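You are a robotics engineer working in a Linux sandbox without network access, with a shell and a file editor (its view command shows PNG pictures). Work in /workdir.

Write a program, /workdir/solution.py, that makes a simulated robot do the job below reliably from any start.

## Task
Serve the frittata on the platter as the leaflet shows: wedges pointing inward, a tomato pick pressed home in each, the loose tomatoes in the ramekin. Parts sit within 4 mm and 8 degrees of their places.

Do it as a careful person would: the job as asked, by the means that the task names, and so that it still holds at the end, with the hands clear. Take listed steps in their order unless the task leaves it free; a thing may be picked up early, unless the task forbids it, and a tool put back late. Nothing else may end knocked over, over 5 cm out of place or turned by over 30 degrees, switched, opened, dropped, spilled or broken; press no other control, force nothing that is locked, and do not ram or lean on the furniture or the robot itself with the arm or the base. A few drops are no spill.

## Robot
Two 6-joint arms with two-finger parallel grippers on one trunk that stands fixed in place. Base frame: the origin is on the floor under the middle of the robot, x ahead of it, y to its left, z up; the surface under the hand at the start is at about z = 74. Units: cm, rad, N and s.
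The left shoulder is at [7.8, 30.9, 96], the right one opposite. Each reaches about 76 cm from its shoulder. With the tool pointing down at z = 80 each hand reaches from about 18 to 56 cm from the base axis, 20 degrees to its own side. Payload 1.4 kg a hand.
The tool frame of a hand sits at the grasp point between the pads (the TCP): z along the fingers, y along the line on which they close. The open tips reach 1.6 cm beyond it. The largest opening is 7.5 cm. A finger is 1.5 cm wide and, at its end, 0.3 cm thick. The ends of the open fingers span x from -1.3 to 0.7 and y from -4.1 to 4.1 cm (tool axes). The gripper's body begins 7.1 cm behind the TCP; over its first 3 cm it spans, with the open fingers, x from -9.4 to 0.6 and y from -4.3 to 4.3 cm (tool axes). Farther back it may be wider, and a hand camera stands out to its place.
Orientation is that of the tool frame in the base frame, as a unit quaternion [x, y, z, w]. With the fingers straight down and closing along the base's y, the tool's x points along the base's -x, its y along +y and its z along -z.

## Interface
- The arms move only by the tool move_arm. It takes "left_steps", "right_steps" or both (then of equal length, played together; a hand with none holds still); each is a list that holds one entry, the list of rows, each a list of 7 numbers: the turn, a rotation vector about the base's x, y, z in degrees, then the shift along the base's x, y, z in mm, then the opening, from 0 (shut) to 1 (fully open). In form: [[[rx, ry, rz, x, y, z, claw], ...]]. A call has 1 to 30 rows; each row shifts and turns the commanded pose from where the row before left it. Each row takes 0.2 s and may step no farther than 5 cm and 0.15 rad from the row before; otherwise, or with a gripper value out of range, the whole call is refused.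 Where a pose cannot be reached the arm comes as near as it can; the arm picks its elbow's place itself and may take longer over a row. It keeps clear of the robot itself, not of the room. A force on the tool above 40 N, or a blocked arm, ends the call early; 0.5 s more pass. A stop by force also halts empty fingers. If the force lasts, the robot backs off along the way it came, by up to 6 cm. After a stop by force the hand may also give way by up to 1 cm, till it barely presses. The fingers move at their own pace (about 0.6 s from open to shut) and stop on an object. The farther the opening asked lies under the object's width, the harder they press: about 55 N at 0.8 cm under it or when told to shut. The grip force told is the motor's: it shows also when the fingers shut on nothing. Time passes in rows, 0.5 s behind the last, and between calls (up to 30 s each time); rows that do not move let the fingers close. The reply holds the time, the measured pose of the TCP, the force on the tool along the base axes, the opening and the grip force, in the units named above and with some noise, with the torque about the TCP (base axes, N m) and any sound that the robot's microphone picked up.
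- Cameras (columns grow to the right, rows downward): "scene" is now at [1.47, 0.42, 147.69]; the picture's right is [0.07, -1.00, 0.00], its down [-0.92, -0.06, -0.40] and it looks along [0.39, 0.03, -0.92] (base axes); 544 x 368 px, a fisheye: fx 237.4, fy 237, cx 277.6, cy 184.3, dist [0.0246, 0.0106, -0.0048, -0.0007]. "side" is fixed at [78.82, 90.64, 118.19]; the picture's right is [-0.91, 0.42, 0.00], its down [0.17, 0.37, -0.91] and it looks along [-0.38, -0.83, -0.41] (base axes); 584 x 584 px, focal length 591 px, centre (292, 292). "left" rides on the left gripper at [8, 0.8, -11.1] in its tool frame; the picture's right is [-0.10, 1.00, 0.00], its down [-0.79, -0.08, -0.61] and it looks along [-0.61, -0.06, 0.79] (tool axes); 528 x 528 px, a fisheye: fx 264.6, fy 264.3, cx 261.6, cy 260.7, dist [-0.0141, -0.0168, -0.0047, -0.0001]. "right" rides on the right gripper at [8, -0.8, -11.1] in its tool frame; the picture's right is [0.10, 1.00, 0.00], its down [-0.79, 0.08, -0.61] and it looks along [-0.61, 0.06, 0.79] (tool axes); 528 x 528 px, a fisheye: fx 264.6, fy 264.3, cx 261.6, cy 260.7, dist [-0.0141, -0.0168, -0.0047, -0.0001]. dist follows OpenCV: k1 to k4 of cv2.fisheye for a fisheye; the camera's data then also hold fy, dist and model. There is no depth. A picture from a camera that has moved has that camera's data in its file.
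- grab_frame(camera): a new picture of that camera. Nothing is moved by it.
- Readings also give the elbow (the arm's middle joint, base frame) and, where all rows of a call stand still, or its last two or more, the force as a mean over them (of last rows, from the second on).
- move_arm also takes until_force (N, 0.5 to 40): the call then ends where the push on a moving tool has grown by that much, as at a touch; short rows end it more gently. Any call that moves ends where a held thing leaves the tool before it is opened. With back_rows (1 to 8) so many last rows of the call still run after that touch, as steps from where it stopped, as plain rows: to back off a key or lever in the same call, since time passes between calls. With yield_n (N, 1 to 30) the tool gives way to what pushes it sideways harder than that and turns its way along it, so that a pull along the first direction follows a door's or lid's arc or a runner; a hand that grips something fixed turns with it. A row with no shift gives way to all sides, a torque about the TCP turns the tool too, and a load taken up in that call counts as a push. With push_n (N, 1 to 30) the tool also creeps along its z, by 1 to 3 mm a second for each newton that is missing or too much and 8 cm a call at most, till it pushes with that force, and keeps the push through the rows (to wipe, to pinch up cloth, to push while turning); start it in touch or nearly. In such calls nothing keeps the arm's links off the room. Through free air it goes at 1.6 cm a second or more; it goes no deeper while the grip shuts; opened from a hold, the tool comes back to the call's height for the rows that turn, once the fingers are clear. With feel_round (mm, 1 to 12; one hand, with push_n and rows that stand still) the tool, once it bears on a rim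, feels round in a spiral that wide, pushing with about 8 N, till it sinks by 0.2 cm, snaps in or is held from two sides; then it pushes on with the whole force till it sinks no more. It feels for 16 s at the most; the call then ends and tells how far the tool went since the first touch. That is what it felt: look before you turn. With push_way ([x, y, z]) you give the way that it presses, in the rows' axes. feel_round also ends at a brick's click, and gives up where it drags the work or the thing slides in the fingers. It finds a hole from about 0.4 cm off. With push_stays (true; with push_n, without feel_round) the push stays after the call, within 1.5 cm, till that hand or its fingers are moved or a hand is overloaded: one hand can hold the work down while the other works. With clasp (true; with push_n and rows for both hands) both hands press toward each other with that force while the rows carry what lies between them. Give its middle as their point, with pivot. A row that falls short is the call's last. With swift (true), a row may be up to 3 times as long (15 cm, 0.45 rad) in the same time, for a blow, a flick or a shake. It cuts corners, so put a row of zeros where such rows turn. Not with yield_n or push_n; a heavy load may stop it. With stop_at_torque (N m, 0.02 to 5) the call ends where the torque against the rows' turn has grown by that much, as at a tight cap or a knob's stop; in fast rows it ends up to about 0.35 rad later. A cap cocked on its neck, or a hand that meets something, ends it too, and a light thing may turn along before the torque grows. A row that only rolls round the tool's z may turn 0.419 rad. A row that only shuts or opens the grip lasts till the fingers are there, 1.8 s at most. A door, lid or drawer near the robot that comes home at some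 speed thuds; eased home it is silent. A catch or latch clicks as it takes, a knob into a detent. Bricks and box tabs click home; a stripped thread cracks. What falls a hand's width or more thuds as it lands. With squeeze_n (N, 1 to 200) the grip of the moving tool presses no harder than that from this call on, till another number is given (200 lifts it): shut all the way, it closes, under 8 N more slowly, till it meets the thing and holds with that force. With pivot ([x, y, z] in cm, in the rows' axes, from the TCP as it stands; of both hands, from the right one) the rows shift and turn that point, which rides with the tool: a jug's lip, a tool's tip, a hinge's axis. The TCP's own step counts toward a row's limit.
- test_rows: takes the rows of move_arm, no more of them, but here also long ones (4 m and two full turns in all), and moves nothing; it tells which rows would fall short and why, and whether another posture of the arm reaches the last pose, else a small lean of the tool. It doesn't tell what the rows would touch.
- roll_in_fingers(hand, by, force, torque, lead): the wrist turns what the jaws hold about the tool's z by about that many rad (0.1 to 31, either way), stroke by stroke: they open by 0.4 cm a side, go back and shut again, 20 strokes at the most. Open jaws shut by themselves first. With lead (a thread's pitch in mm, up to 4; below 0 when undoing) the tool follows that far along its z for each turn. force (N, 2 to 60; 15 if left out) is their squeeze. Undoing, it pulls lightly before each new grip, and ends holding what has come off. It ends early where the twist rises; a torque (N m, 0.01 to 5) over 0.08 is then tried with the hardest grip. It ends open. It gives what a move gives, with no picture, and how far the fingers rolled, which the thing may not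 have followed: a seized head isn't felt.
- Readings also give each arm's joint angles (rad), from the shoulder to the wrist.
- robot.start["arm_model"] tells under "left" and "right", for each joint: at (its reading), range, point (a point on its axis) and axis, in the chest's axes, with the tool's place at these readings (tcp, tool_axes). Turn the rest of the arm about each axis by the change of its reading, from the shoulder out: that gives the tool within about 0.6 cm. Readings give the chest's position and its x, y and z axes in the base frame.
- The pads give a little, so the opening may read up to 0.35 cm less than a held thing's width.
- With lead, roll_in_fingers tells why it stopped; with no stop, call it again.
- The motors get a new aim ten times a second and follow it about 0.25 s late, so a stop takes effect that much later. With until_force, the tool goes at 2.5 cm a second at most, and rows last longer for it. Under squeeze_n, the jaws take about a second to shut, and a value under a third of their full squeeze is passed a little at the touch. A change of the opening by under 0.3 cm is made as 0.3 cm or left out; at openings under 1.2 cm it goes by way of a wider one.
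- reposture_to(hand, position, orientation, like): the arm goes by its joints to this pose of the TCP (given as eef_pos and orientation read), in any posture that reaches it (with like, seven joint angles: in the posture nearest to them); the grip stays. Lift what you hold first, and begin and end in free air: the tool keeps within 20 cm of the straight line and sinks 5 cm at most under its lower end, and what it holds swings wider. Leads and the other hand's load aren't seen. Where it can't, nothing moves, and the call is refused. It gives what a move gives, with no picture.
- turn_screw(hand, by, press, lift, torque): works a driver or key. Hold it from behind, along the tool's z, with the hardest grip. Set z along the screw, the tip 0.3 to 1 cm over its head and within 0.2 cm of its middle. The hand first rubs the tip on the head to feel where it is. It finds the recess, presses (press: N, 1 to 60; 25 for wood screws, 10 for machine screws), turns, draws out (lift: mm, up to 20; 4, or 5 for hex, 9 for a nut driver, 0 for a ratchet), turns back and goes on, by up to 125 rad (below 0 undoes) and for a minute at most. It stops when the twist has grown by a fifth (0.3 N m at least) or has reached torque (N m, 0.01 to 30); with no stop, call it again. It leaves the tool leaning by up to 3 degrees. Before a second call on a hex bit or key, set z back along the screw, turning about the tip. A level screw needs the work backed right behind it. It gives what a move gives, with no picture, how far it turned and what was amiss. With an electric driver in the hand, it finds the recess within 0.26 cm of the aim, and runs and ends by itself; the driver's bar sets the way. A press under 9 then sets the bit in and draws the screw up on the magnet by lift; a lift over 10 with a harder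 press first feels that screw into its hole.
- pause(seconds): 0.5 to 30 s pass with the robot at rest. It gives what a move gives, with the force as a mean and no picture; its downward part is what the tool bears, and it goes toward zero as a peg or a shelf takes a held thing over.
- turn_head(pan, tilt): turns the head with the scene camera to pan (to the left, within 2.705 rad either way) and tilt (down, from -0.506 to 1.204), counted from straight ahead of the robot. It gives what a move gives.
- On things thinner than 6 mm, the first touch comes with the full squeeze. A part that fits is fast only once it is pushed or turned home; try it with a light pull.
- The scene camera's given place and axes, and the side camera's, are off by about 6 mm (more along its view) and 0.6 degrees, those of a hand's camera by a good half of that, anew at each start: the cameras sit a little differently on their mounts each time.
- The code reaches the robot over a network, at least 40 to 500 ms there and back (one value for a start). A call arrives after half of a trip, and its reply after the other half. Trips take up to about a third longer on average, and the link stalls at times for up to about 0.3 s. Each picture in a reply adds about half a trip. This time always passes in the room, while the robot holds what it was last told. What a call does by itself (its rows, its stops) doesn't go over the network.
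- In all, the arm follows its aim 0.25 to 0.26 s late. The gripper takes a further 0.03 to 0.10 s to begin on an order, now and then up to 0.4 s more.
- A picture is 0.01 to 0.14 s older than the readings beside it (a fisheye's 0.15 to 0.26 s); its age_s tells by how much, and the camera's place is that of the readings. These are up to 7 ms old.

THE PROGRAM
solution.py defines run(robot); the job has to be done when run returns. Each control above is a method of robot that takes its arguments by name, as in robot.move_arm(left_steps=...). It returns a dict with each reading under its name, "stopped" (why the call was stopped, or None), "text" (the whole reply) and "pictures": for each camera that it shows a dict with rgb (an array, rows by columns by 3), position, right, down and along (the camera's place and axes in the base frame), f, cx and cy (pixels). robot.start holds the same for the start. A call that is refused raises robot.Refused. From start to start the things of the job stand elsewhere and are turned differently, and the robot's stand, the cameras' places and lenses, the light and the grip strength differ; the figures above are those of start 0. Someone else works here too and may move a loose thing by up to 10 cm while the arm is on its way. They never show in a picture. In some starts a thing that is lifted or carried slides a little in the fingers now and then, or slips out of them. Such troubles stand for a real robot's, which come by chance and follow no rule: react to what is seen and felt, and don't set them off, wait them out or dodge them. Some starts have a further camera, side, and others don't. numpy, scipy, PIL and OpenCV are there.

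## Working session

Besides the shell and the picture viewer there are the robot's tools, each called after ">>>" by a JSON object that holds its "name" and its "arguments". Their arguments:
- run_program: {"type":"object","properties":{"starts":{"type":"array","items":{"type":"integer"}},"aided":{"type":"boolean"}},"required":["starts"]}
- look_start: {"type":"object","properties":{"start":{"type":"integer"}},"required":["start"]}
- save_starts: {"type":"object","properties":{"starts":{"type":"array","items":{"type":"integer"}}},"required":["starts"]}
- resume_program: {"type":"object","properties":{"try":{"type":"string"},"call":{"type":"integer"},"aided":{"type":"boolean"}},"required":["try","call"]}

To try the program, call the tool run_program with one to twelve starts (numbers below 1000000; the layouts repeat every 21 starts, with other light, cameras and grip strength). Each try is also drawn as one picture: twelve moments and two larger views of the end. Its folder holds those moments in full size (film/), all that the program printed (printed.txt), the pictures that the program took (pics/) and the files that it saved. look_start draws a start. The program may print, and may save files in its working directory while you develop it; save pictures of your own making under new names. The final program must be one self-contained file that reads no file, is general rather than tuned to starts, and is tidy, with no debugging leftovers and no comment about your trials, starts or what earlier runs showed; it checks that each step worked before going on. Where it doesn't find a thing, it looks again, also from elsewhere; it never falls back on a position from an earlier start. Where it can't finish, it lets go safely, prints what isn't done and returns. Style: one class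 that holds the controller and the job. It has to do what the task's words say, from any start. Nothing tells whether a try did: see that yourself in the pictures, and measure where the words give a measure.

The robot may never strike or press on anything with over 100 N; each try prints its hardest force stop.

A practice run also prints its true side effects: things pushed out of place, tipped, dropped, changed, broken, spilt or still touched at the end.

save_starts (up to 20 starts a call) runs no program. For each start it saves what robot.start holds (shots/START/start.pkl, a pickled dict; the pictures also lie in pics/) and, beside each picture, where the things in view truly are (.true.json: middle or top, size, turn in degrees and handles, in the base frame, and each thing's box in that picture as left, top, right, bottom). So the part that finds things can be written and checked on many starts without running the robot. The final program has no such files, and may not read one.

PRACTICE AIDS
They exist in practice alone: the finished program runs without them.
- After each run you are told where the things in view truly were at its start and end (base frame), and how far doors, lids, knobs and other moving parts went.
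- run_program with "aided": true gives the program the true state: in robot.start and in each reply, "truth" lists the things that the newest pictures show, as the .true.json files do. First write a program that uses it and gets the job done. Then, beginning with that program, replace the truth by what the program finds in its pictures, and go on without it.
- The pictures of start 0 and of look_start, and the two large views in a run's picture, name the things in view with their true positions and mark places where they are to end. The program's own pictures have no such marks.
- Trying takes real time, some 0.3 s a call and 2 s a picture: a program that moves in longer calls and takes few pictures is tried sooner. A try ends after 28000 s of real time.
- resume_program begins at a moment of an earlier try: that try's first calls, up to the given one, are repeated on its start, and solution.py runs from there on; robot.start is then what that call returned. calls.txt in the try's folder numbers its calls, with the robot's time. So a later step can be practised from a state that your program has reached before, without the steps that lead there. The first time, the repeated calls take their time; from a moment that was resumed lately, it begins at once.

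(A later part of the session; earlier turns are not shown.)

```bash
cd /workdir; cat src/e_motion.py; cat src/d_plan.py
```

```text
# ---------------------------------------------------------------- the controller and the job

HOME = {"left": pose(DOWNWARD, [28, 37, 97]), "right": pose(DOWNWARD, [28, -33, 97])}
# Postures of the survey: the TCP's place, then yaw, bank and tilt in degrees.
SURVEY = {
    "right": [(33, -33, 100, 15, -10, 35), (40, -9, 90, 15, 40, 45), (44, 2, 89, -25, -5, 40), (33, -22, 88, -40, 0, 0),
              (57, -27, 89, 0, -10, 30), (59, -31, 89, 5, -5, 20), (55, -11, 88, 75, 10, 40), (33, 1, 89, 70, -10, 15),
              (48, -33, 91, 70, -10, -25), (48, -22, 87, 110, 0, -20), (33, -34, 88, 50, -10, -15)],
    "left": [(37, 46, 92, 10, 5, 10), (42, 8, 88, 0, -15, 45), (42, 9, 89, 65, 0, -20), (38, 18, 87, 40, 0, -25),
             (57, 20, 90, -20, -35, 30), (54, 40, 98, 0, -5, 25), (49, 42, 93, -25, -20, 30), (30, 46, 92, 0, -30, 35),
             (41, 22, 89, -75, 40, 45), (54, 40, 90, -80, 15, -25), (48, -1, 95, -90, 20, 10)],
}
ORDER = ("ramekin", "tomato", "wedge", "pick")
PATIENCE = 14
MOST_STEPS = 120
GENTLY, SNUGLY, FIRMLY, NO_LIMIT = 3, 14, 21, 200
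# An order to close farther than this counts as one to shut, with the full squeeze.
LEAST_GAP = 0.2


def survey_postures(arm, shift):
    """The postures of the survey, shifted by a vector; one that is out of reach is drawn nearer."""
    for row in SURVEY[arm.name]:
        places = row[:3] + shift - np.outer(range(8), polar(heading(row[:3] - arm.base)))
        q = joint_angles(arm, pose(tool_rotation(*deg(row[3:])), places))
        yield q[np.argmax(joint_room(arm, q) > 0)]


class FrittataServer:
    """Drives both arms and does the job. A step that goes wrong raises RuntimeError and is tried anew."""

    def __init__(self, robot):
        self.robot, self.reply = robot, robot.start
        self.left, self.right = self.arms = [read_arm(robot.start, hand) for hand in HANDS]
        for arm in self.arms:
            arm.command = read_angles(arm, self.read_pose(arm))
            arm.seat = inverse(self.read_pose(arm)) @ camera_pose(robot.start["pictures"][arm.name])
            arm.rival = arm_spheres(self.other(arm), joint_angles(self.other(arm), HOME[self.other(arm).name]))
            arm.midlines = [0.0]
            arm.way, arm.claw, arm.load, arm.held, arm.grip = np.zeros(6), 1.0, None, None, 0.0
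            arm.lag, arm.lag_doubt = np.r_[LAG_MEAN.ravel(), np.zeros(6)], np.diag(np.r_[LAG_SPREAD ** 2, np.diag(OFFSET_DOUBT)])
        self.take(robot.start)
        self.scene = Record(things=[], field=distance_field(unknown_heights()), lane=None)
        self.platter, self.lost = None, []
        self.troubled, self.checked, self.failures, self.searches = False, False, Counter(), Counter()

    # ------------------------------------------------------------ readings and commands

    def read_pose(self, arm):
        return pose(Rotation.from_quat(self.reply[arm.name + "_orientation"]).as_matrix(), self.reply[arm.name + "_eef_pos"])

    def take(self, reply):
        self.reply = reply
        for arm in self.arms:
            arm.reading = read_angles(arm, self.read_pose(arm))
            arm.gap, arm.squeeze = reply[arm.name + "_finger_gap"], reply[arm.name + "_gripper_force"]

    def other(self, arm):
        return self.right if arm is self.left else self.left

    def send(self, arms, commands, **options):
        """Plays a list of commanded joint angles for each arm; tells whether all of it ran."""
        paths = [np.clip([arm.command, *path], np.maximum(arm.low, [-9, -9, 0.05, -9, -9, -9]) + 0.005,
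                         arm.high - 0.005) for arm, path in zip(arms, commands)]
        coarse, times = [tool_pose(arm, path) for arm, path in zip(arms, paths)], [0]
        for i in range(len(paths[0]) - 1):
            twists = np.array([twist_to(poses[i], poses[i + 1]) for poses in coarse])
            count = int(max(norm(twists[:, :3]).max() / 0.125, norm(twists[:, 3:]).max() / 4)) + 1
            times += list(i + np.arange(1, count + 1) / count)
        paths = [np.stack([np.interp(times, np.arange(len(path)), joint) for joint in path.T], -1) for path in paths]
        for first in range(0, len(times) - 1, 30):
            rows = {}
            for arm, path in zip(arms, paths):
                poses = tool_pose(arm, np.vstack([arm.command, path[first + 1:first + 31]]))
                rows[arm.name + "_steps"] = [[np.r_[np.degrees(step[:3]), 10 * step[3:], arm.claw].tolist()
                                              for step in map(twist_to, poses, poses[1:])]]
            self.take(self.robot.move_arm(**rows, **options))
            short = re.search(r"out of reach.*?row (\d+)", self.reply["text"])
            for arm, path in zip(arms, paths):
                arm.command = path[first:first + 31][int(short[1]) if short else -1]
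                arm.lag_doubt[24:, 24:] += 25 * OFFSET_DOUBT * bool(short)
            if self.reply["stopped"]:
                self.take_stop()
            if self.reply["stopped"] or short:
                return False
        return True

    def take_stop(self):
        """After a stop the robot counts its rows from where the hands are."""
        for arm in self.arms:
            arm.command, arm.lag[24:] = arm.reading, 0
            arm.lag_doubt[24:], arm.lag_doubt[:, 24:] = 0, 0
            arm.lag_doubt[24:, 24:] = OFFSET_DOUBT
            if arm.load and "(%s hand): the held thing left" % arm.name in self.reply["stopped"]:
                self.lose_load(arm)

    def follow(self, arms, paths, touching=False, **options):
        """Leads the arms through true joint angles, with commands that allow for their flaws and their friction.

        At the end the joints are eased, or else the next jolt would make them slip on.
        """
        commands, ways = [], []
        for arm, path in zip(arms, paths):
            at, way, steps = true_angles(arm), np.zeros(6), []
            for goal in path:
                moving = (np.abs(goal - at) > 0.002) | (way * (goal - at) > 0)
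                way, at = np.where(moving, np.sign(goal - at), way), np.where(moving, goal, at)
                reading, flank = at, np.where(way, way, arm.way)
                for _ in range(2):
                    reading = reading + at - true_angles(arm, reading, flank)
                steps.append(command_for(arm, reading, np.where(way, way, REST_DRIVE * flank)))
            commands.append(steps + steps[-1:] * 3 + [command_for(arm, reading, REST_DRIVE * flank)])
            ways.append(way)
        arrived = self.send(arms, commands, **options)
        for arm, way, steps in zip(arms, ways, commands):
            arm.way = np.where(way, way, arm.way)
            if arrived and not touching and way.any():
                self.learn_lag(arm, steps[-2], way)
        if not arrived:
            raise RuntimeError(self.reply["stopped"] or "a pose was out of reach")

    @staticmethod
    def learn_lag(arm, command, way):
        """A Kalman step on how far the joints that moved trail their command."""
        terms = lag_terms(arm, arm.reading, way)[way != 0]
        surprise = (command - arm.reading)[way != 0] * 1e3 - terms @ arm.lag
        arm.lag_doubt[24:, 24:] += np.diag([0.02] * 3 + [0.3] * 3)
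        spread = terms @ arm.lag_doubt @ terms.T + 6 * np.eye(len(terms))
        if surprise @ np.linalg.solve(spread, surprise) > 60:
            # The hand may have met something; if large steps keep ending so, the commanded pose is not what it was taken for.
            arm.lag_doubt[24:, 24:] += 4 * OFFSET_DOUBT * way.all()
            return
        gain = arm.lag_doubt @ terms.T @ np.linalg.inv(spread)
        arm.lag += gain @ surprise
        arm.lag_doubt -= gain @ terms @ arm.lag_doubt

    def fingers(self, arm, gap, squeeze=NO_LIMIT):
        arm.claw = min(gap / FULL_GAP, 1.0)
        for _ in range(1 if gap else 2):
            self.send([arm], [[arm.command]], squeeze_n=squeeze)

    def close_on(self, arm, width):
        """Closes the fingers by position until they press lightly; tells whether they did so near this width.

        A mere limit on the squeeze can be passed at the touch, by enough to dent food. The fingers go by whole
        millimetres, counted from where they were last shut, and press on hard if they end half a millimetre
        short of the order; so the order lies almost that much over the millimetre that is meant.
        """
        margin, aim = 0.2 + 0.2 * width, width - 0.03
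        while True:
            self.fingers(arm, max(round(aim, 1), LEAST_GAP) + 0.045)
            aim = min(aim, arm.gap) - max(0.04 * width, 0.09)
            if arm.squeeze > 1.1 or aim < width - margin:
                return arm.squeeze > 1.1 and abs(arm.gap - width) < margin
            # Their least step would squash a tomato, so they take a new run for the next millimetre.
            self.fingers(arm, arm.gap + 0.5)

    def relax(self, arms):
        """Takes the push out of arms that were sent farther than they got."""
        self.send(arms, [[command_for(arm, arm.reading, REST_DRIVE * arm.way)] * 2 for arm in arms])

    # ------------------------------------------------------------ moves

    def swing(self, arm, *stations):
        """Goes through postures by the joints. What a picture told of the hand's own place holds only nearby."""
        if np.abs(stations[-1] - arm.reading).max() > 0.4:
            arm.slack = np.zeros(6)
        path, pace = [true_angles(arm)], 0.06 if arm.load else 0.09
        for station in stations:
            start = path[-1]
            path += [start + t * (station - start) for t in eased(int(4 + np.abs(station - start).max() / pace))]
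        self.follow([arm], [path[1:]])

    def line(self, arm, goal, pace=1.2, **options):
        """Leads the tool straight to a pose."""
        start = true_pose(arm)
        twist = twist_to(start, goal)
        count = int(max(6, 2 + norm(twist[3:]) / pace, 2 + norm(twist[:3]) / 0.06))
        self.follow([arm], [joint_angles(arm, np.array([nudged(start, t * twist) for t in eased(count)]))], **options)

    def settle(self, arm, goal, tolerance=0.12, point=PAD, tries=4, **options):
        """Brings a point of the tool to where it is in this pose, with less heed to its height."""
        for _ in range(tries):
            q = true_angles(arm)
            lack = norm((apply(goal, point) - apply(tool_pose(arm, q), point)) * [1, 1, 0.5])
            step = trim(arm, q, goal, point)
            if lack < tolerance or not step.any():
                return
            if lack > 0.6:
                self.line(arm, goal, **options)
            else:
                self.follow([arm], [q + np.outer(eased(6), step)], **options)

    def descend(self, arm, goal, height=1.6):
        self.settle(arm, backed(goal, height), 0.2, tries=2)
        self.settle(arm, goal)

    def rise(self, arm):
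        self.line(arm, raised(arm, true_pose(arm), HOVER), touching=True)

    def hover(self, arm, goal):
        self.travel(arm, joint_angles(arm, raised(arm, goal, HOVER)))

    def travel(self, arm, goal, meeting=False):
        """Goes to a posture by a way that keeps clear of everything; the other arm makes way."""
        start, other = true_angles(arm), self.other(arm)
        stations = plan_way(self.scene, arm, start, goal, arm.gap if arm.load else arm.claw * FULL_GAP)
        between = apart(arm_spheres(arm, postures(start, stations)), arm_spheres(other, true_angles(other)))
        if not meeting and (between.min() < min(7, between[0] - 0.5) or between[-1] < 10):
            self.park(other)
        self.swing(arm, *stations)

    def park(self, arm):
        if norm(pos(true_pose(arm)) - pos(HOME[arm.name])) > 3:
            self.travel(arm, joint_angles(arm, HOME[arm.name]), meeting=True)


# ---------------------------------------------------------------- planning

HOVER = 4.5
TILTS = deg(np.r_[-45:30:7.5, 30:48:4, 49:60:2])
FLIPS = np.array([0, np.pi])
RIM_GAP = 2.0
CORNERS = 3.85
FLARE = deg(15)


def strain(arm, q):
    """What speaks against postures for coming near a joint's stop or the end of the reach; infinite beyond it.

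    A plan that is made with an empty hand keeps some room for how the grasp turns out.
    """
    room = joint_room(arm, q) + 0.05 * bool(arm.load)
    return np.where(room < 0, np.inf, 12 * np.maximum(0.25 - room, 0) ** 2 + 5 * np.maximum(0.8 - q[..., 2], 0) ** 2)


def crowding(room):
    return np.where(room < 0.05, np.inf, 6 * np.maximum(0.8 - room, 0) ** 2)


def raised(arm, tool, height):
    """The pose from which the hand comes down to this one. A wedge comes tip first, past the ramekin's flaring rim."""
    if not arm.load:
        return backed(tool, height)
    return shifted(tool, height * (UP + 0.3 * (arm.load.kind == "wedge") * rot(tool) @ arm.held[:3, 0]))


def entry_strain(arm, tools):
    above = strain(arm, joint_angles(arm, backed(tools, HOVER)))
    return strain(arm, joint_angles(arm, tools)) + 0.3 * (np.minimum(above, 10) if arm.load else above)


def entry_room(scene, arm, tools, gaps):
    """The least room around the hand on its way down to these poses; the fingertips alone rule out most of them."""
    gaps = gaps + np.zeros(len(tools))
    room = room_around(scene, hand_points(tools, gaps, HAND[HAND[:, 2] > 0])).min(-1)
    for height in 0, 1, 2.5:
        k = room > -0.1
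        room[k] = np.minimum(room[k], clearance(scene, arm, joint_angles(arm, backed(tools[k], height)), gaps[k]) + 0.15 * height)
    return room


def without(scene, *things):
    return Record(things=but(scene.things, *things), field=scene.field, lane=scene.lane)


def cheapest(costs, surcharge):
    """The index and the total of the best choice, where the surcharge is too slow to be reckoned for all."""
    order = np.argsort(costs)[:np.isfinite(costs).sum()]
    best, least = None, np.inf
    for first in range(0, len(order), 200):
        chunk = order[first:first + 200]
        if costs[chunk[0]] >= least - 0.05:
            break
        totals = costs[chunk] + surcharge(chunk)
        if totals.min() < least:
            best, least = chunk[totals.argmin()], totals.min()
    return best, least


def on_its_side(thing):
    return thing.kind == "wedge" and abs(thing.pose[2, 2]) < 0.6


def tip_angle(held):
    """How far a held pick's tip points from the fingers' way toward the camera."""
    return np.arctan2(-held[..., 0, 2], -held[..., 2, 2])


def pinches_slice(held):
    """Whether fingers that close on a pick's tomato would meet the slice under it first."""
    x, y, z = np.moveaxis(apply(held, ring(1.33, -1.28, 24)), -1, 0)
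    front, back = (np.interp(-z, -FINGER[:, 0], FINGER[:, i]) for i in (1, 2))
    return ((np.abs(y) > 1.1) & (z < 1.7) & (x < front + 0.1) & (x > back - 0.1)).any(-1)


def grasps(thing):
    """Poses of the tool that take hold of a thing, its width there, the openings to come with, and what speaks against each."""
    at, banks, shallow = pos(thing.pose), deg(np.arange(-32, 33, 8)), 0
< truncated lines 302-412 >
...nonzero(np.isfinite(costs)), deg(np.arange(-60, 61, 20)), deg([-15, 0, 15]), deg(np.arange(10, 46, 7)))
    rotations = tool_rotation(heading(pos(ramekin.pose) - arm.base) + yaw, bank, tilt)
    return choice(pose(rotations @ rot(arm.held), spots[spot]), costs[spot] + bank ** 2)


def levelled(thing):
    """The rotation nearest to the thing's in which it lies at rest."""
    axis = thing.pose[:3, 2]
    if thing.kind == "pick":
        return turn_between(axis, polar(heading(axis)) - 0.08 * UP) @ rot(thing.pose)
    if on_its_side(thing):
        faces = SHAPES["wedge"][0].planes[:, :3] @ rot(thing.pose).T
        return turn_between(faces[faces[:, 2].argmin()], -UP) @ rot(thing.pose)
    return turn_between(axis, UP * np.sign(axis[2])) @ rot(thing.pose)


def topples(thing):
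    """Whether a thing that is let go in this pose falls over."""
    return thing.kind in ("wedge", "pick") and norm(twist_to(thing.pose, pose(levelled(thing), pos(thing.pose)))) > deg(16)


def ways_to_lie(thing):
    """The rotations in which a thing may be laid down, and what speaks against each.

    A wedge on its side is best leant so far that it falls flat, once the face with its hole is known.
    """
    level = levelled(thing)
    if on_its_side(thing) and thing.hole_seen:
        leant = turn(np.outer(deg([62, 54]), np.cross(level[:, 2], UP))) @ level
        return np.array([*leant, level, rot(thing.pose)]), np.array([0, 1, 8, 14])
    return np.array([level, rot(thing.pose)]), np.array([0, 8])


def spare_places(scene, arm, user, thing, count=3):
    """Free places on the table where an arm can lay a thing so that it is handy for the arm that is to use it."""
    x, y = grid(np.arange(25, 68, 2.0), np.arange(-50, 53, 2.0))
    spots, scene, size = np.c_[x, y, TABLE + 0 * x], without(scene, thing), norm(corners(thing)).max()
    low, high = (room_around(scene, spots[:, None] + np.vstack([ring(0, z, 1), ring(size / 2, z, 8), ring(size, z, 16)])).min(1) for z in (0.6, 2.5))
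    costs = np.where(low < 0.9, 400, 0.5 * (5.1 - high) ** 2) + 0.02 * norm(spots - pos(thing.pose)) + 2 * (x < 26)
    for base, weight in (arm.base, 0.3), (user.base, 1.5):
        costs += weight * (np.maximum(np.abs(norm(spots[:, :2] - base[:2]) - 38) - 4, 0) / 4) ** 2
    costs += np.interp(norm(spots[:, None] - scene.lane).min(1) - RIM - size, [1.6, 2, 3.5, 5.5], [200, 4, 1, 0])
    best = np.argsort(costs)[:min(4 * count, max((costs < 400).sum(), 1)):4]
    ways, drawbacks = ways_to_lie(thing)
    spot, yaw, way = grid(best, deg(np.arange(0, 360, 15)), range(len(ways)))
    rotations = about(2, yaw) @ ways[way]
    frames = pose(rotations, spots[spot] + (0.03 - (rotations[:, 2] @ corners(thing).T).min(1))[:, None] * UP)
    # A wedge that lies crosswise can be taken from either end; a pick is best taken from beyond its tip.
    outward = heading(spots[spot] - user.base)
    off = {"wedge": wrap(heading(rotations[:, :, 0]) + np.pi / 2 - outward, np.pi),
           "pick": wrap(heading(rotations[:, :, 2]) - outward)}.get(thing.kind, 0)
    return choice(frames, costs[spot] - costs[best[0]] + 2 * off ** 2 + drawbacks[way], firm=False)


# How a long thing is swung: its long axis, the spot on it that is pushed, the point that it swings about,
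# how far beside the spot the fingertips come down, and at which heights from it.
SHOVES = {"wedge": (0, -2.6, 2.7, 2.6, (0, 0.6)), "pick": (2, -3.1, 5.6, 0.85, (-0.4,))}


def plan_shove(scene, arm, thing):
    """A push with the shut fingertips that swings the tip of a wedge or a pick round to where it can be taken."""
    axis, spot, hinge, beside, rises = SHOVES[thing.kind]
    level = placed(about(2, heading(thing.pose[:3, axis])), [spot, 0, 0], pos(thing.pose) + spot * thing.pose[:3, axis])
    yaw, bank, tilt = grid(heading(pos(thing.pose) - arm.base) + deg(np.arange(-90, 91, 15)), deg([-30, -15, 0, 15, 30]), TILTS)
    plans = []
    for side, sweep, rise in itertools.product((1, -1), (1.5, 3), rises):
        start, end = apply(level, [[spot, beside * side, rise], [spot, -sweep * side, rise]])
        swing = placed(about(2, side * np.arctan((sweep + 1) / (hinge - spot))), [hinge, 0, 0], [hinge, 0, 0])
        after = level @ swing @ inverse(level) @ thing.pose
        starts, ends = (placed(tool_rotation(yaw, bank, tilt), FINGERTIP, point) for point in (start, end))
        off = wrap(heading(after[:3, axis]) - heading(pos(after) - arm.base), np.pi)
        costs = entry_strain(arm, starts) + entry_strain(arm, ends) + bank ** 2 + 0.5 * tilt ** 2 + 2 * off ** 2
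        costs += 0.3 * (norm(pos(after) - arm.base) - norm(pos(thing.pose) - arm.base))
        costs += 3 * max(1.5 - room_around(without(scene, thing), apply(after, corners(thing)).clip([0, -99, TABLE + 2])).min(), 0)
        best, cost = cheapest(costs, lambda k: crowding(entry_room(scene, arm, starts[k], 0.0))
                              + crowding(entry_room(without(scene, thing), arm, ends[k], 0.0)))
        if best is not None:
            plans.append(Record(thing=thing, start=starts[best], end=ends[best], after=after, cost=cost))
    return min(plans, key=lambda plan: plan.cost, default=None)


def workplace(scene, arms, platter):
    """A place for the platter at which both arms reach all over it."""
    spots = np.stack(grid(np.arange(41.5, 50, 0.5), platter.pose[1, 3] + np.arange(-3, 3.1, 0.5), [TABLE]), -1)
    fixed = without(scene, platter, *(thing for thing in scene.things if thing.kind not in FIXTURES))
    room = room_around(fixed, spots[:, None] + ring(RIM, 1, 48)).min(1)
    costs = 8 * np.maximum(2 - room, 0) ** 2 + 0.02 * sum(norm(spots - arm.base) ** 2 for arm in arms)
    return spots[costs.argmin()]


def plan_slide(scene, arm, platter, way):
    """The best pinch on the rim with which a hand can draw the platter along a way, or else push it."""
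    behind, off, flip, lean, tilt = grid(FLIPS, deg(np.arange(-12, 13, 3)), FLIPS, deg([0, 10, 20, 30]), deg(np.arange(-40, 41, 10)))
    around = heading(way) + behind + off
    seats = pose(about(2, around - np.pi / 2) @ about(0, -lean), pos(platter.pose) + 14.12 * polar(around) + 1.03 * UP)
    tools = seats @ placed(tool_rotation(flip, 0 * flip, tilt), FINGERTIP, np.zeros(3))
    costs = entry_strain(arm, tools) + entry_strain(arm, shifted(tools, way)) + 3 * (lean - 0.45) ** 2 + tilt ** 2 + 20 * off ** 2 + behind
    around_it = without(scene, platter, *(thing for thing in scene.things if rides(platter, thing)))
    best, cost = cheapest(costs, lambda k: crowding(0.15 + np.minimum(entry_room(scene, arm, tools[k], RIM_GAP),
                                                                      entry_room(around_it, arm, shifted(tools[k], way), RIM_GAP))))
    return None if best is None else Record(arm=arm, tool=tools[best], cost=cost)


PEG = np.array([0.1, 0.0, 0.7])
PEG_RADIUS = 3.1
# A pick is turned in the fingers until its tip leans by this much from their way. Beyond the most, the helping hand has no room.
TIP_ANGLE, MOST_TIP_ANGLE = deg(41), deg(132)


def peg_poses(tool, held, rotation, angles, backs=0.0):
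    """Poses of the helping hand whose shut fingertips lie across the stick of a held pick at these angles, or so far short of it."""
    angles, backs = np.broadcast_arrays(np.atleast_1d(angles), backs)
    offsets = PEG_RADIUS * np.stack([np.sin(angles), np.full(len(angles), -held[1, 2]), np.cos(angles)], -1)
    return placed(rotation, PEG + np.outer(backs, UP), apply(tool, pos(held) + offsets))


def plan_pivot(scene, arm, helper):
    """Where the two hands meet to turn a pick: the holding hand's pose and the helping hand's rotation."""
    spots = np.stack(grid(np.arange(34, 45, 2), np.arange(-16, 1, 2), TABLE + np.arange(10, 20)), -1)
    yaw = heading(spots - helper.base)
    tools = placed(tool_rotation(yaw + np.pi / 2, 0 * yaw, deg(10) + 0 * yaw), PAD, spots)
    rotations = about(2, yaw) @ about(1, deg(-65)) @ about(2, -np.pi / 2) @ DOWNWARD
    pegs = joint_angles(helper, np.array([peg_poses(tool, arm.held, rotation, deg([150, 90, 30])) for tool, rotation in zip(tools, rotations)]))
    q = joint_angles(arm, tools)
    costs = strain(arm, q) + strain(helper, pegs).max(1) + 0.15 * spots[:, 2] + 0.004 * norm(spots[:, :2] - [41, -6]) ** 2
    swept = PAD + np.vstack([ring(4, 0, 12)[:, [0, 2, 1]]])
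    best, _ = cheapest(costs, lambda k: crowding(np.minimum(clearance(scene, arm, q[k], arm.gap, swept),
                                                            clearance(scene, helper, pegs[k], 0.0).min(1)) - 1.5))
    if best is None:
        raise RuntimeError("no room to turn the pick")
    return tools[best], rotations[best]


def pick_places(wedge, held):
    """Poses of a held pick that stands pressed home in a wedge."""
    upright = turn_between(held[:3, 2], UP) @ rot(held)
    return choice(pose(about(2, deg(np.arange(0, 360, 6))) @ upright, apply(wedge.pose, PICK_SEAT)))


def off_midline(thing, held):
    """How far the middle of a held thing, where the pads touch it, lies to one side of the tool's axis."""
    axis = {"wedge": held[:3, 0], "pick": held[:3, 2]}.get(thing.kind, np.zeros(3))
    return held[1, 3] + axis[1] * (axis @ (PAD - pos(held)))


def centred(arm, thing, held):
    """The pose of a thing in the hand, kept near the middle between the fingers, where good pictures have shown that to be."""
    aside = off_midline(thing, held) - np.median(arm.midlines)
    return held if thing.kind == "ramekin" else shifted(held, [0, np.clip(aside, -0.08, 0.08) - aside, 0])


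def squared(ramekin, tool):
    """The pose into which the pads turn a ramekin, so that its wall lies flat between them."""
    pad, closing = apply(tool, PAD), tool[:3, 1]
    normal = rot(ramekin.pose) @ (polar(heading(apply(inverse(ramekin.pose), pad))) - np.tan(FLARE) * UP)
    return placed(turn_between(normal, closing * np.sign(closing @ normal)), pad, pad) @ ramekin.pose


def load_points(arm):
    """The corners of what the hand holds, in the tool's frame."""
    if arm.load:
        return apply(arm.held, np.vstack([part.points[::1 + len(part.points) // 20] for part in arm.load.parts]))
    return None


def detours(arm, start, goal):
    """Lists of postures that end at the goal: the direct way first, then higher ones and ones nearer to the robot."""
    def lifted(q, up, back):
        return joint_angles(arm, shifted(tool_pose(arm, q), up * UP - back * polar(q[0])))

    yield [goal]
    for up, back in ((3, 0), (6, 0), (6, 6), (12, 4), (16, 14)):
        yield [lifted((start + goal) / 2, up, back), goal]
        yield [lifted(start, up, back), lifted(goal, up, back), goal]
        yield [lifted(start, up, back), lifted((start + goal) / 2, up + 3, back + 8), lifted(goal, up, back), goal]


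def postures(start, stations):
    return np.vstack([np.linspace(a, b, int(3 + np.abs(b - a).max() / 0.03)) for a, b in zip([start, *stations], stations)])


def plan_way(scene, arm, start, goal, gap):
    """Postures that lead to the goal clear of everything: the first of the usual ways that does, or the best one bent at random."""
    load, random, ends = load_points(arm), np.random.default_rng(), np.array([start, goal])
    at_ends, room = clearance(scene, arm, ends, gap, load) - 0.15, min(-0.15, joint_room(arm, ends).min() - 0.02)

    def lack(stations, wanted=2.0, slope=0.3):
        """By how much each posture falls short of the wanted clearance, which is less near a crowded end."""
        path = postures(start, stations)
        needed = (at_ends + slope * norm(pos(tool_pose(arm, path))[:, None] - pos(tool_pose(arm, ends)))).min(1).clip(None, wanted)
        return np.maximum(needed - clearance(scene, arm, path, gap, load), 0) + 10 * np.maximum(room - joint_room(arm, path), 0)

    ways = []
    for stations in detours(arm, start, goal):
        ways.append((norm(lack(stations)), stations))
        if ways[-1][0] == 0:
            return stations
    least, best = min((way for way in ways if len(way[1]) == 4), key=lambda way: way[0])
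    for _ in range(400):
        bend = random.normal(0, random.choice([0.05, 0.15]), (4, 6)) * random.integers(0, 2, (4, 1)) * [[1], [1], [1], [0]]
        least, best = min((least, best), (norm(lack(best + bend)), best + bend), key=lambda way: way[0])
        if least < 0.2:
            break
    if lack(best, 0.8, 0.05).max() > 0.1:
        raise RuntimeError("no free way for the %s arm" % arm.name)
    return best


def viewpoint(scene, arm, point, earlier=(), wanted=UP, distances=(6, 10)):
    """A posture from which the hand's camera looks at a point, from another side than the earlier views did."""
    yaw, bank, tilt, aside, ahead = grid(heading(point - arm.base) + deg(np.arange(-100, 101, 20)), deg([-30, -15, 0, 15, 30]),
                                         deg(np.arange(-30, 46, 15)), [2.5, 7], distances)
    tools = placed(tool_rotation(yaw, bank, tilt), np.c_[aside, 0 * aside, ahead], point)
    q, sights = joint_angles(arm, tools), unit(pos(tools @ arm.seat) - point)
    costs = 4 * (1 - sights @ wanted) + 0.3 * np.abs(q - arm.reading).max(1) + 0.05 * ahead + strain(arm, q)
    costs[pos(tools)[:, 2] - point[2] < 0.6 * distances[0]] = np.inf
    for view in earlier:
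        costs += 3 * np.exp(-(norm(sights - unit(pos(view.eye) - point)) / 0.45) ** 2)
    best, _ = cheapest(costs, lambda k: crowding(clearance(scene, arm, q[k], FULL_GAP, load_points(arm)) - 1.2))
    if best is None:
        raise RuntimeError("no place to look from")
    return q[best]


def in_place(things, platter, thing):
    """Whether a thing is where the leaflet shows it; a wedge is set anew for less than would undo that."""
    served = [other for other in things if other.home]
    if thing.kind == "tomato":
        spots = [apply(inverse(other.pose), pos(thing.pose)) for other in served if other.kind == "ramekin"]
        return any(norm(spot[:2]) < 2.8 and spot[2] < 2.6 for spot in spots)
    if thing.kind == "pick":
        return False
    # The ramekin is centred by its ring as soon as it stands on the floor, and a bare wedge is trued up when it is pierced.
    places, tolerance = ramekin_places(platter).frames, 0.45
    if thing.kind == "wedge":
        places, tolerance = slots(platter), (0.2 if pierced(thing) else 0.26) + 0.015 * thing.tries + 0.06 * thing.home
    errors = np.array([twist_to(place, thing.pose) for place in places])
    return bool(((norm(errors[:, 3:5]) < tolerance) & (np.abs(errors[:, 5]) < 0.4) & (norm(errors[:, :3]) < deg(6))).any())


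def rides(platter, thing):
    return thing is not platter and norm(apply(inverse(platter.pose) @ thing.pose, corners(thing))[:, :2]).max() < RIM


def rim_gap(thing, places):
    """How near the platter's rim comes to a thing if the platter is at these places."""
    return norm((apply(thing.pose, corners(thing))[:, None] - places)[..., :2]).min() - RIM


def in_the_way(thing, lane):
    return rim_gap(thing, lane[-1]) < 1.2 or rim_gap(thing, lane) < min(rim_gap(thing, lane[0]) - 1, 0.5)
```

```bash
cd /workdir; cat src/g_handle.py
```

```text
    # ------------------------------------------------------------ handling things

    def take_up(self, grasp):
        """Looks at the thing from above its grasp, goes down, grips it and lifts it; tells whether it did.

        A flat look tells too little of the distance, so for such a grasp the thing is inspected first and planned for anew.
        """
        arm, thing, planned = grasp.arm, grasp.thing, grasp.thing.pose
        if not thing.inspected and unit(pos(backed(grasp.tool, HOVER) @ arm.seat) - pos(planned))[2] < 0.6:
            self.inspect(arm, thing)
            return False
        arm.claw, thing.tries = 0.0, thing.tries + 1
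        self.hover(arm, grasp.tool)
        self.fingers(arm, grasp.gap)
        self.observe(arm, [thing], [] if thing.inspected else [thing])
        if has_shifted(thing, planned):
            self.inspect(arm, thing)
            raise RuntimeError("the %s has shifted" % thing.kind)
        if not self.grip(grasp, shifted(grasp.tool, pos(thing.pose) - pos(planned))):
            self.fingers(arm, grasp.gap)
            self.rise(arm)
            self.lose(thing)
            raise RuntimeError("the grip on the %s failed" % thing.kind)
        if thing.kind == "ramekin":
            thing.pose = squared(thing, true_pose(arm))
        self.observe(arm, [thing], [thing], 12, felt=True)
        arm.load, arm.held, arm.grip = thing, centred(arm, thing, inverse(true_pose(arm)) @ thing.pose), arm.gap
        self.scene.things, thing.origin, thing.home, thing.inspected = but(self.scene.things, thing), thing.pose, False, False
        self.rise(arm)
        return True

    def grip(self, grasp, tool):
        """Goes down to this pose, or onto the table if that is just below, and closes the fingers; tells whether they hold the thing."""
        arm, squeeze = grasp.arm, {"wedge": SNUGLY, "ramekin": FIRMLY}.get(grasp.thing.kind)
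        self.descend(arm, tool)
        if hand_points(tool, grasp.gap)[:, 2].min() < TABLE + 0.2:
            self.line(arm, shifted(tool, -0.4 * UP), touching=True)
        if norm(pos(true_pose(arm)) - pos(tool)) > 0.7 or not self.close_on(arm, grasp.width):
            return False
        least = 0.9 * arm.gap - 0.15
        if squeeze:
            # Under a limit on the squeeze, the fingers keep up the grip even if the thing shifts in them.
            self.fingers(arm, 0, squeeze)
        return arm.gap > least

    def choose_release(self, arm, places):
        arm.load.pose = true_pose(arm) @ arm.held
        release = plan_release(self.scene, arm, places())
        if release is None:
            raise RuntimeError("the %s cannot be set down as it is held" % arm.load.kind)
        return release

    def set_down(self, arm, places, focus=()):
        """Sets what the hand holds on the best of the places, which a function lists, and looks where it came to lie."""
        thing = arm.load
        for _ in range(3):
            release = self.choose_release(arm, places)
            if norm(twist_to(true_pose(arm), raised(arm, release.frame @ inverse(arm.held), HOVER)) * [6, 6, 6, 1, 1, 1]) < 2:
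                break
            self.hover(arm, release.frame @ inverse(arm.held))
            self.observe(arm, focus)
        local = inverse(self.platter.pose) @ release.frame

        def goal(height):
            return raised(arm, self.platter.pose @ local @ inverse(arm.held), height)

        self.line(arm, goal(1.5))
        if focus:
            self.observe(arm, focus)
        self.settle(arm, goal(0.6), 0.15, pos(arm.held), 2)
        self.line(arm, goal(-0.1), touching=True)
        self.settle(arm, goal(-0.1), 0.15, pos(arm.held), 3, touching=True)
        self.let_go(arm, release.gap)
        thing.pose = self.platter.pose @ local
        thing.pose = shifted(thing.pose, -fall(thing) * UP)
        if topples(thing):
            self.lose(thing)
        elif among(self.platter, focus):
            self.inspect(arm, thing)
        else:
            self.observe(arm, [*focus, thing], [thing], 12)

    def let_go(self, arm, gap):
        arm.load.pose = true_pose(arm) @ arm.held
        self.scene.things.append(arm.load)
        arm.load = None
        self.fingers(arm, gap)
        self.rise(arm)

    def lay_aside(self, arm, user):
        """Lays what the hand holds where it is handy for the arm that is to use it and no lost thing can be, or else where it was."""
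        arm.load.pose, arm.load.tries = true_pose(arm) @ arm.held, arm.load.tries - 1
        spare = spare_places(self.scene, arm, user, arm.load, 30)
        for thing in self.lost:
            spare.costs += 200 * (norm(pos(spare.frames) - pos(thing.pose)) < thing.parts[0].size + 15)
        frames, costs = np.vstack([spare.frames, [arm.load.origin]]), np.r_[spare.costs, 150]
        self.set_down(arm, lambda: choice(np.vstack([frames, shifted(frames, 0.5 * UP)]), np.r_[costs, costs + 10]))

    def shove(self, arm, push):
        thing = push.thing
        if not thing.inspected:
            return self.inspect(arm, thing)
        arm.claw, thing.tries = 0.0, thing.tries + 1
        self.hover(arm, push.start)
        self.observe(arm, [thing])
        self.descend(arm, push.start)
        self.line(arm, push.end, 0.4, touching=True)
        self.line(arm, shifted(true_pose(arm), 0.8 * unit(pos(push.start) - pos(push.end)) + 0.5 * UP), touching=True)
        self.rise(arm)
        thing.pose = push.after
        self.lose(thing)

    def slide_platter(self, goal):
        """Pinches the rim and draws the platter to a place."""
        way, planned = (goal - pos(self.platter.pose)) * [1, 1, 0], pos(self.platter.pose)
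        pinches = [pinch for pinch in (plan_slide(self.scene, arm, self.platter, way) for arm in self.arms) if pinch]
        if not pinches:
            raise RuntimeError("the platter's rim cannot be reached")
        pinch = min(pinches, key=lambda pinch: pinch.cost)
        arm, pinch.arm.claw = pinch.arm, RIM_GAP / FULL_GAP
        self.hover(arm, pinch.tool)
        self.observe(arm, [self.platter], [self.platter])
        if norm(pos(self.platter.pose) - planned) > 1:
            raise RuntimeError("the platter has shifted")
        self.descend(arm, shifted(pinch.tool, pos(self.platter.pose) - planned - 0.15 * UP))
        self.fingers(arm, 0, 30)
        start, frame, gone = true_pose(arm), self.platter.pose, 0.0
        try:
            for _ in range(int(norm(way) / 2.5) + 4):
                # Steps are added to the command, so that the soft joints keep the load that they have taken up.
                step = joint_angles(arm, shifted(start, min(gone + 2.5, norm(way)) * unit(way) - 0.2 * UP)) - true_angles(arm)
                if not 0.15 < arm.gap < 1.4 or not self.send([arm], [arm.command + np.outer(steady(10), step)]):
                    raise RuntimeError("the hand is not on the rim")
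                gone = (apply(true_pose(arm), FINGERTIP) - apply(start, FINGERTIP)) @ unit(way)
                self.move_platter(shifted(frame, gone * unit(way)))
                if gone > norm(way) - 0.4:
                    break
        finally:
            self.relax([arm])
            self.fingers(arm, RIM_GAP)
            self.rise(arm)
            self.observe(arm, [self.platter], [self.platter])

    def pivot(self, arm):
        """While one hand holds a pick lightly by its tomato, a fingertip of the other swings its stick downward."""
        helper = self.other(arm)
        tool, rotation = plan_pivot(self.scene, arm, helper)
        self.park(helper)
        self.travel(arm, joint_angles(arm, tool))

        def pegs(angles, backs):
            return joint_angles(helper, peg_poses(true_pose(arm), arm.held, rotation, angles, backs))

        helper.claw, aim = 0.0, TIP_ANGLE
        self.travel(helper, pegs(tip_angle(arm.held) + deg(30), 7)[0], meeting=True)
        self.sight_pick(arm)
        for _ in range(3 if tip_angle(arm.held) < MOST_TIP_ANGLE else 0):
            side = np.sign(tip_angle(arm.held) - TIP_ANGLE)
            first, last = tip_angle(arm.held) + side * deg(32), aim + side * deg(6)
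            self.swing(helper, pegs(first, 2.5)[0])
            self.follow([helper], [np.vstack([pegs(first, [1.6, 0.8, 0.2]), pegs(first + eased(16) * (last - first), 0)])], touching=True)
            self.follow([helper], [pegs(last + side * deg(14), [0, 0, 1, 2.5, 4.5, 6, 7])], touching=True)
            self.fingers(arm, 0, FIRMLY)
            self.sight_pick(arm)
            if abs(tip_angle(arm.held) - TIP_ANGLE) < deg(10):
                return self.park(helper)
            aim -= np.clip(tip_angle(arm.held) - TIP_ANGLE, -0.25, 0.25)
            self.fingers(arm, 0, GENTLY)
        raise RuntimeError("the pick does not turn in the fingers")

    def press_home(self, arm):
        """Pushes down at the tip of the held pick, harder and harder, until it is heard to snap in.

        The joints give way as far as the push loads them. The robot may stop the hand for that, but the push has acted by then.
        """
        rest, give = arm.command, jacobian(arm, arm.reading, apply(arm.held, PICK_TIP))[:3].T @ -UP / STIFFNESS
        for force in range(5, 36, 5):
            self.send([arm], [arm.command + np.outer([0.25, 0.5, 0.75, 1, 1, 1], rest + force * give - arm.command)])
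            snapped = "snap" in self.reply["text"]
            if snapped or not arm.load:
                break
        self.relax([arm])
        if not snapped:
            raise RuntimeError("the pick did not go home")

    def enter_hole(self, arm, wedge):
        """Lowers the tip of the held pick into the hole.

        Where it stalls, it is tried a little nearer and farther. The hole's funnel draws the wedge toward
        a tip that is off, which tells where to aim.
        """
        def goal(height):
            upright = turn_between(rot(true_pose(arm)) @ arm.held[:3, 2], UP) @ rot(true_pose(arm))
            return placed(upright, pos(arm.held), apply(wedge.pose, PICK_SEAT) + height * UP + aim + offset * polar(heading(upright[:, 2])))

        aim = np.zeros(3)
        for offset in (0, -0.2, 0.3, -0.5, 0.6, -0.2, 0.2):
            hole = apply(wedge.pose, HOLE)
            self.line(arm, goal(2.8), touching=True)
            self.observe(arm, [wedge], [wedge])
            aim = np.clip(aim + bool(offset) * (hole - apply(wedge.pose, HOLE)) * [1, 1, 0], -0.4, 0.4)
            self.settle(arm, goal(2.5), 0.1, apply(arm.held, PICK_TIP))
            self.line(arm, goal(0.7), 0.4, touching=True)
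            if apply(true_pose(arm), pos(arm.held))[2] < apply(wedge.pose, PICK_SEAT)[2] + 1.3:
                return self.line(arm, goal(-0.1), touching=True)
            self.line(arm, shifted(true_pose(arm), 1.5 * UP), touching=True)
        raise RuntimeError("the pick missed the hole")

    def pierce(self, arm, wedge):
        """Leads the held pick into the hole of a wedge and presses it home."""
        release = self.choose_release(arm, lambda: pick_places(wedge, arm.held))
        self.hover(arm, shifted(release.frame @ inverse(arm.held), 1.5 * UP))
        self.observe(arm, [wedge], [wedge])
        self.enter_hole(arm, wedge)
        self.press_home(arm)
        wedge.pose = shifted(wedge.pose, (apply(true_pose(arm), pos(arm.held)) - apply(wedge.pose, PICK_SEAT)) * [1, 1, 0])
        arm.load, wedge.parts, wedge.home, wedge.tries = None, PIERCED_WEDGE, False, 0
        self.true_up(arm, wedge)
        self.fingers(arm, release.gap)
        self.rise(arm)
        self.inspect(arm, wedge)

    def true_up(self, arm, wedge):
        """Piercing draws a wedge a little aside; the hand lifts it by its pick just clear of the floor and centres it in its slot."""
        self.observe(arm, [wedge], [wedge], 12, felt=True)
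        held, lack = inverse(true_pose(arm)) @ wedge.pose, twist_to(wedge.pose, nearest_slot(self.platter, wedge)) * [0, 0, 1, 1, 1, 0]
        if norm(lack * [0, 0, 2, 1, 1, 0]) > 0.15:
            goal = shifted(nudged(wedge.pose, lack), 0.2 * UP) @ inverse(held)
            self.line(arm, goal, touching=True)
            self.settle(arm, goal, 0.08, pos(held), touching=True)
            wedge.pose = nudged(wedge.pose, twist_to(wedge.pose, true_pose(arm) @ held) * [0, 0, 1, 1, 1, 0])
```

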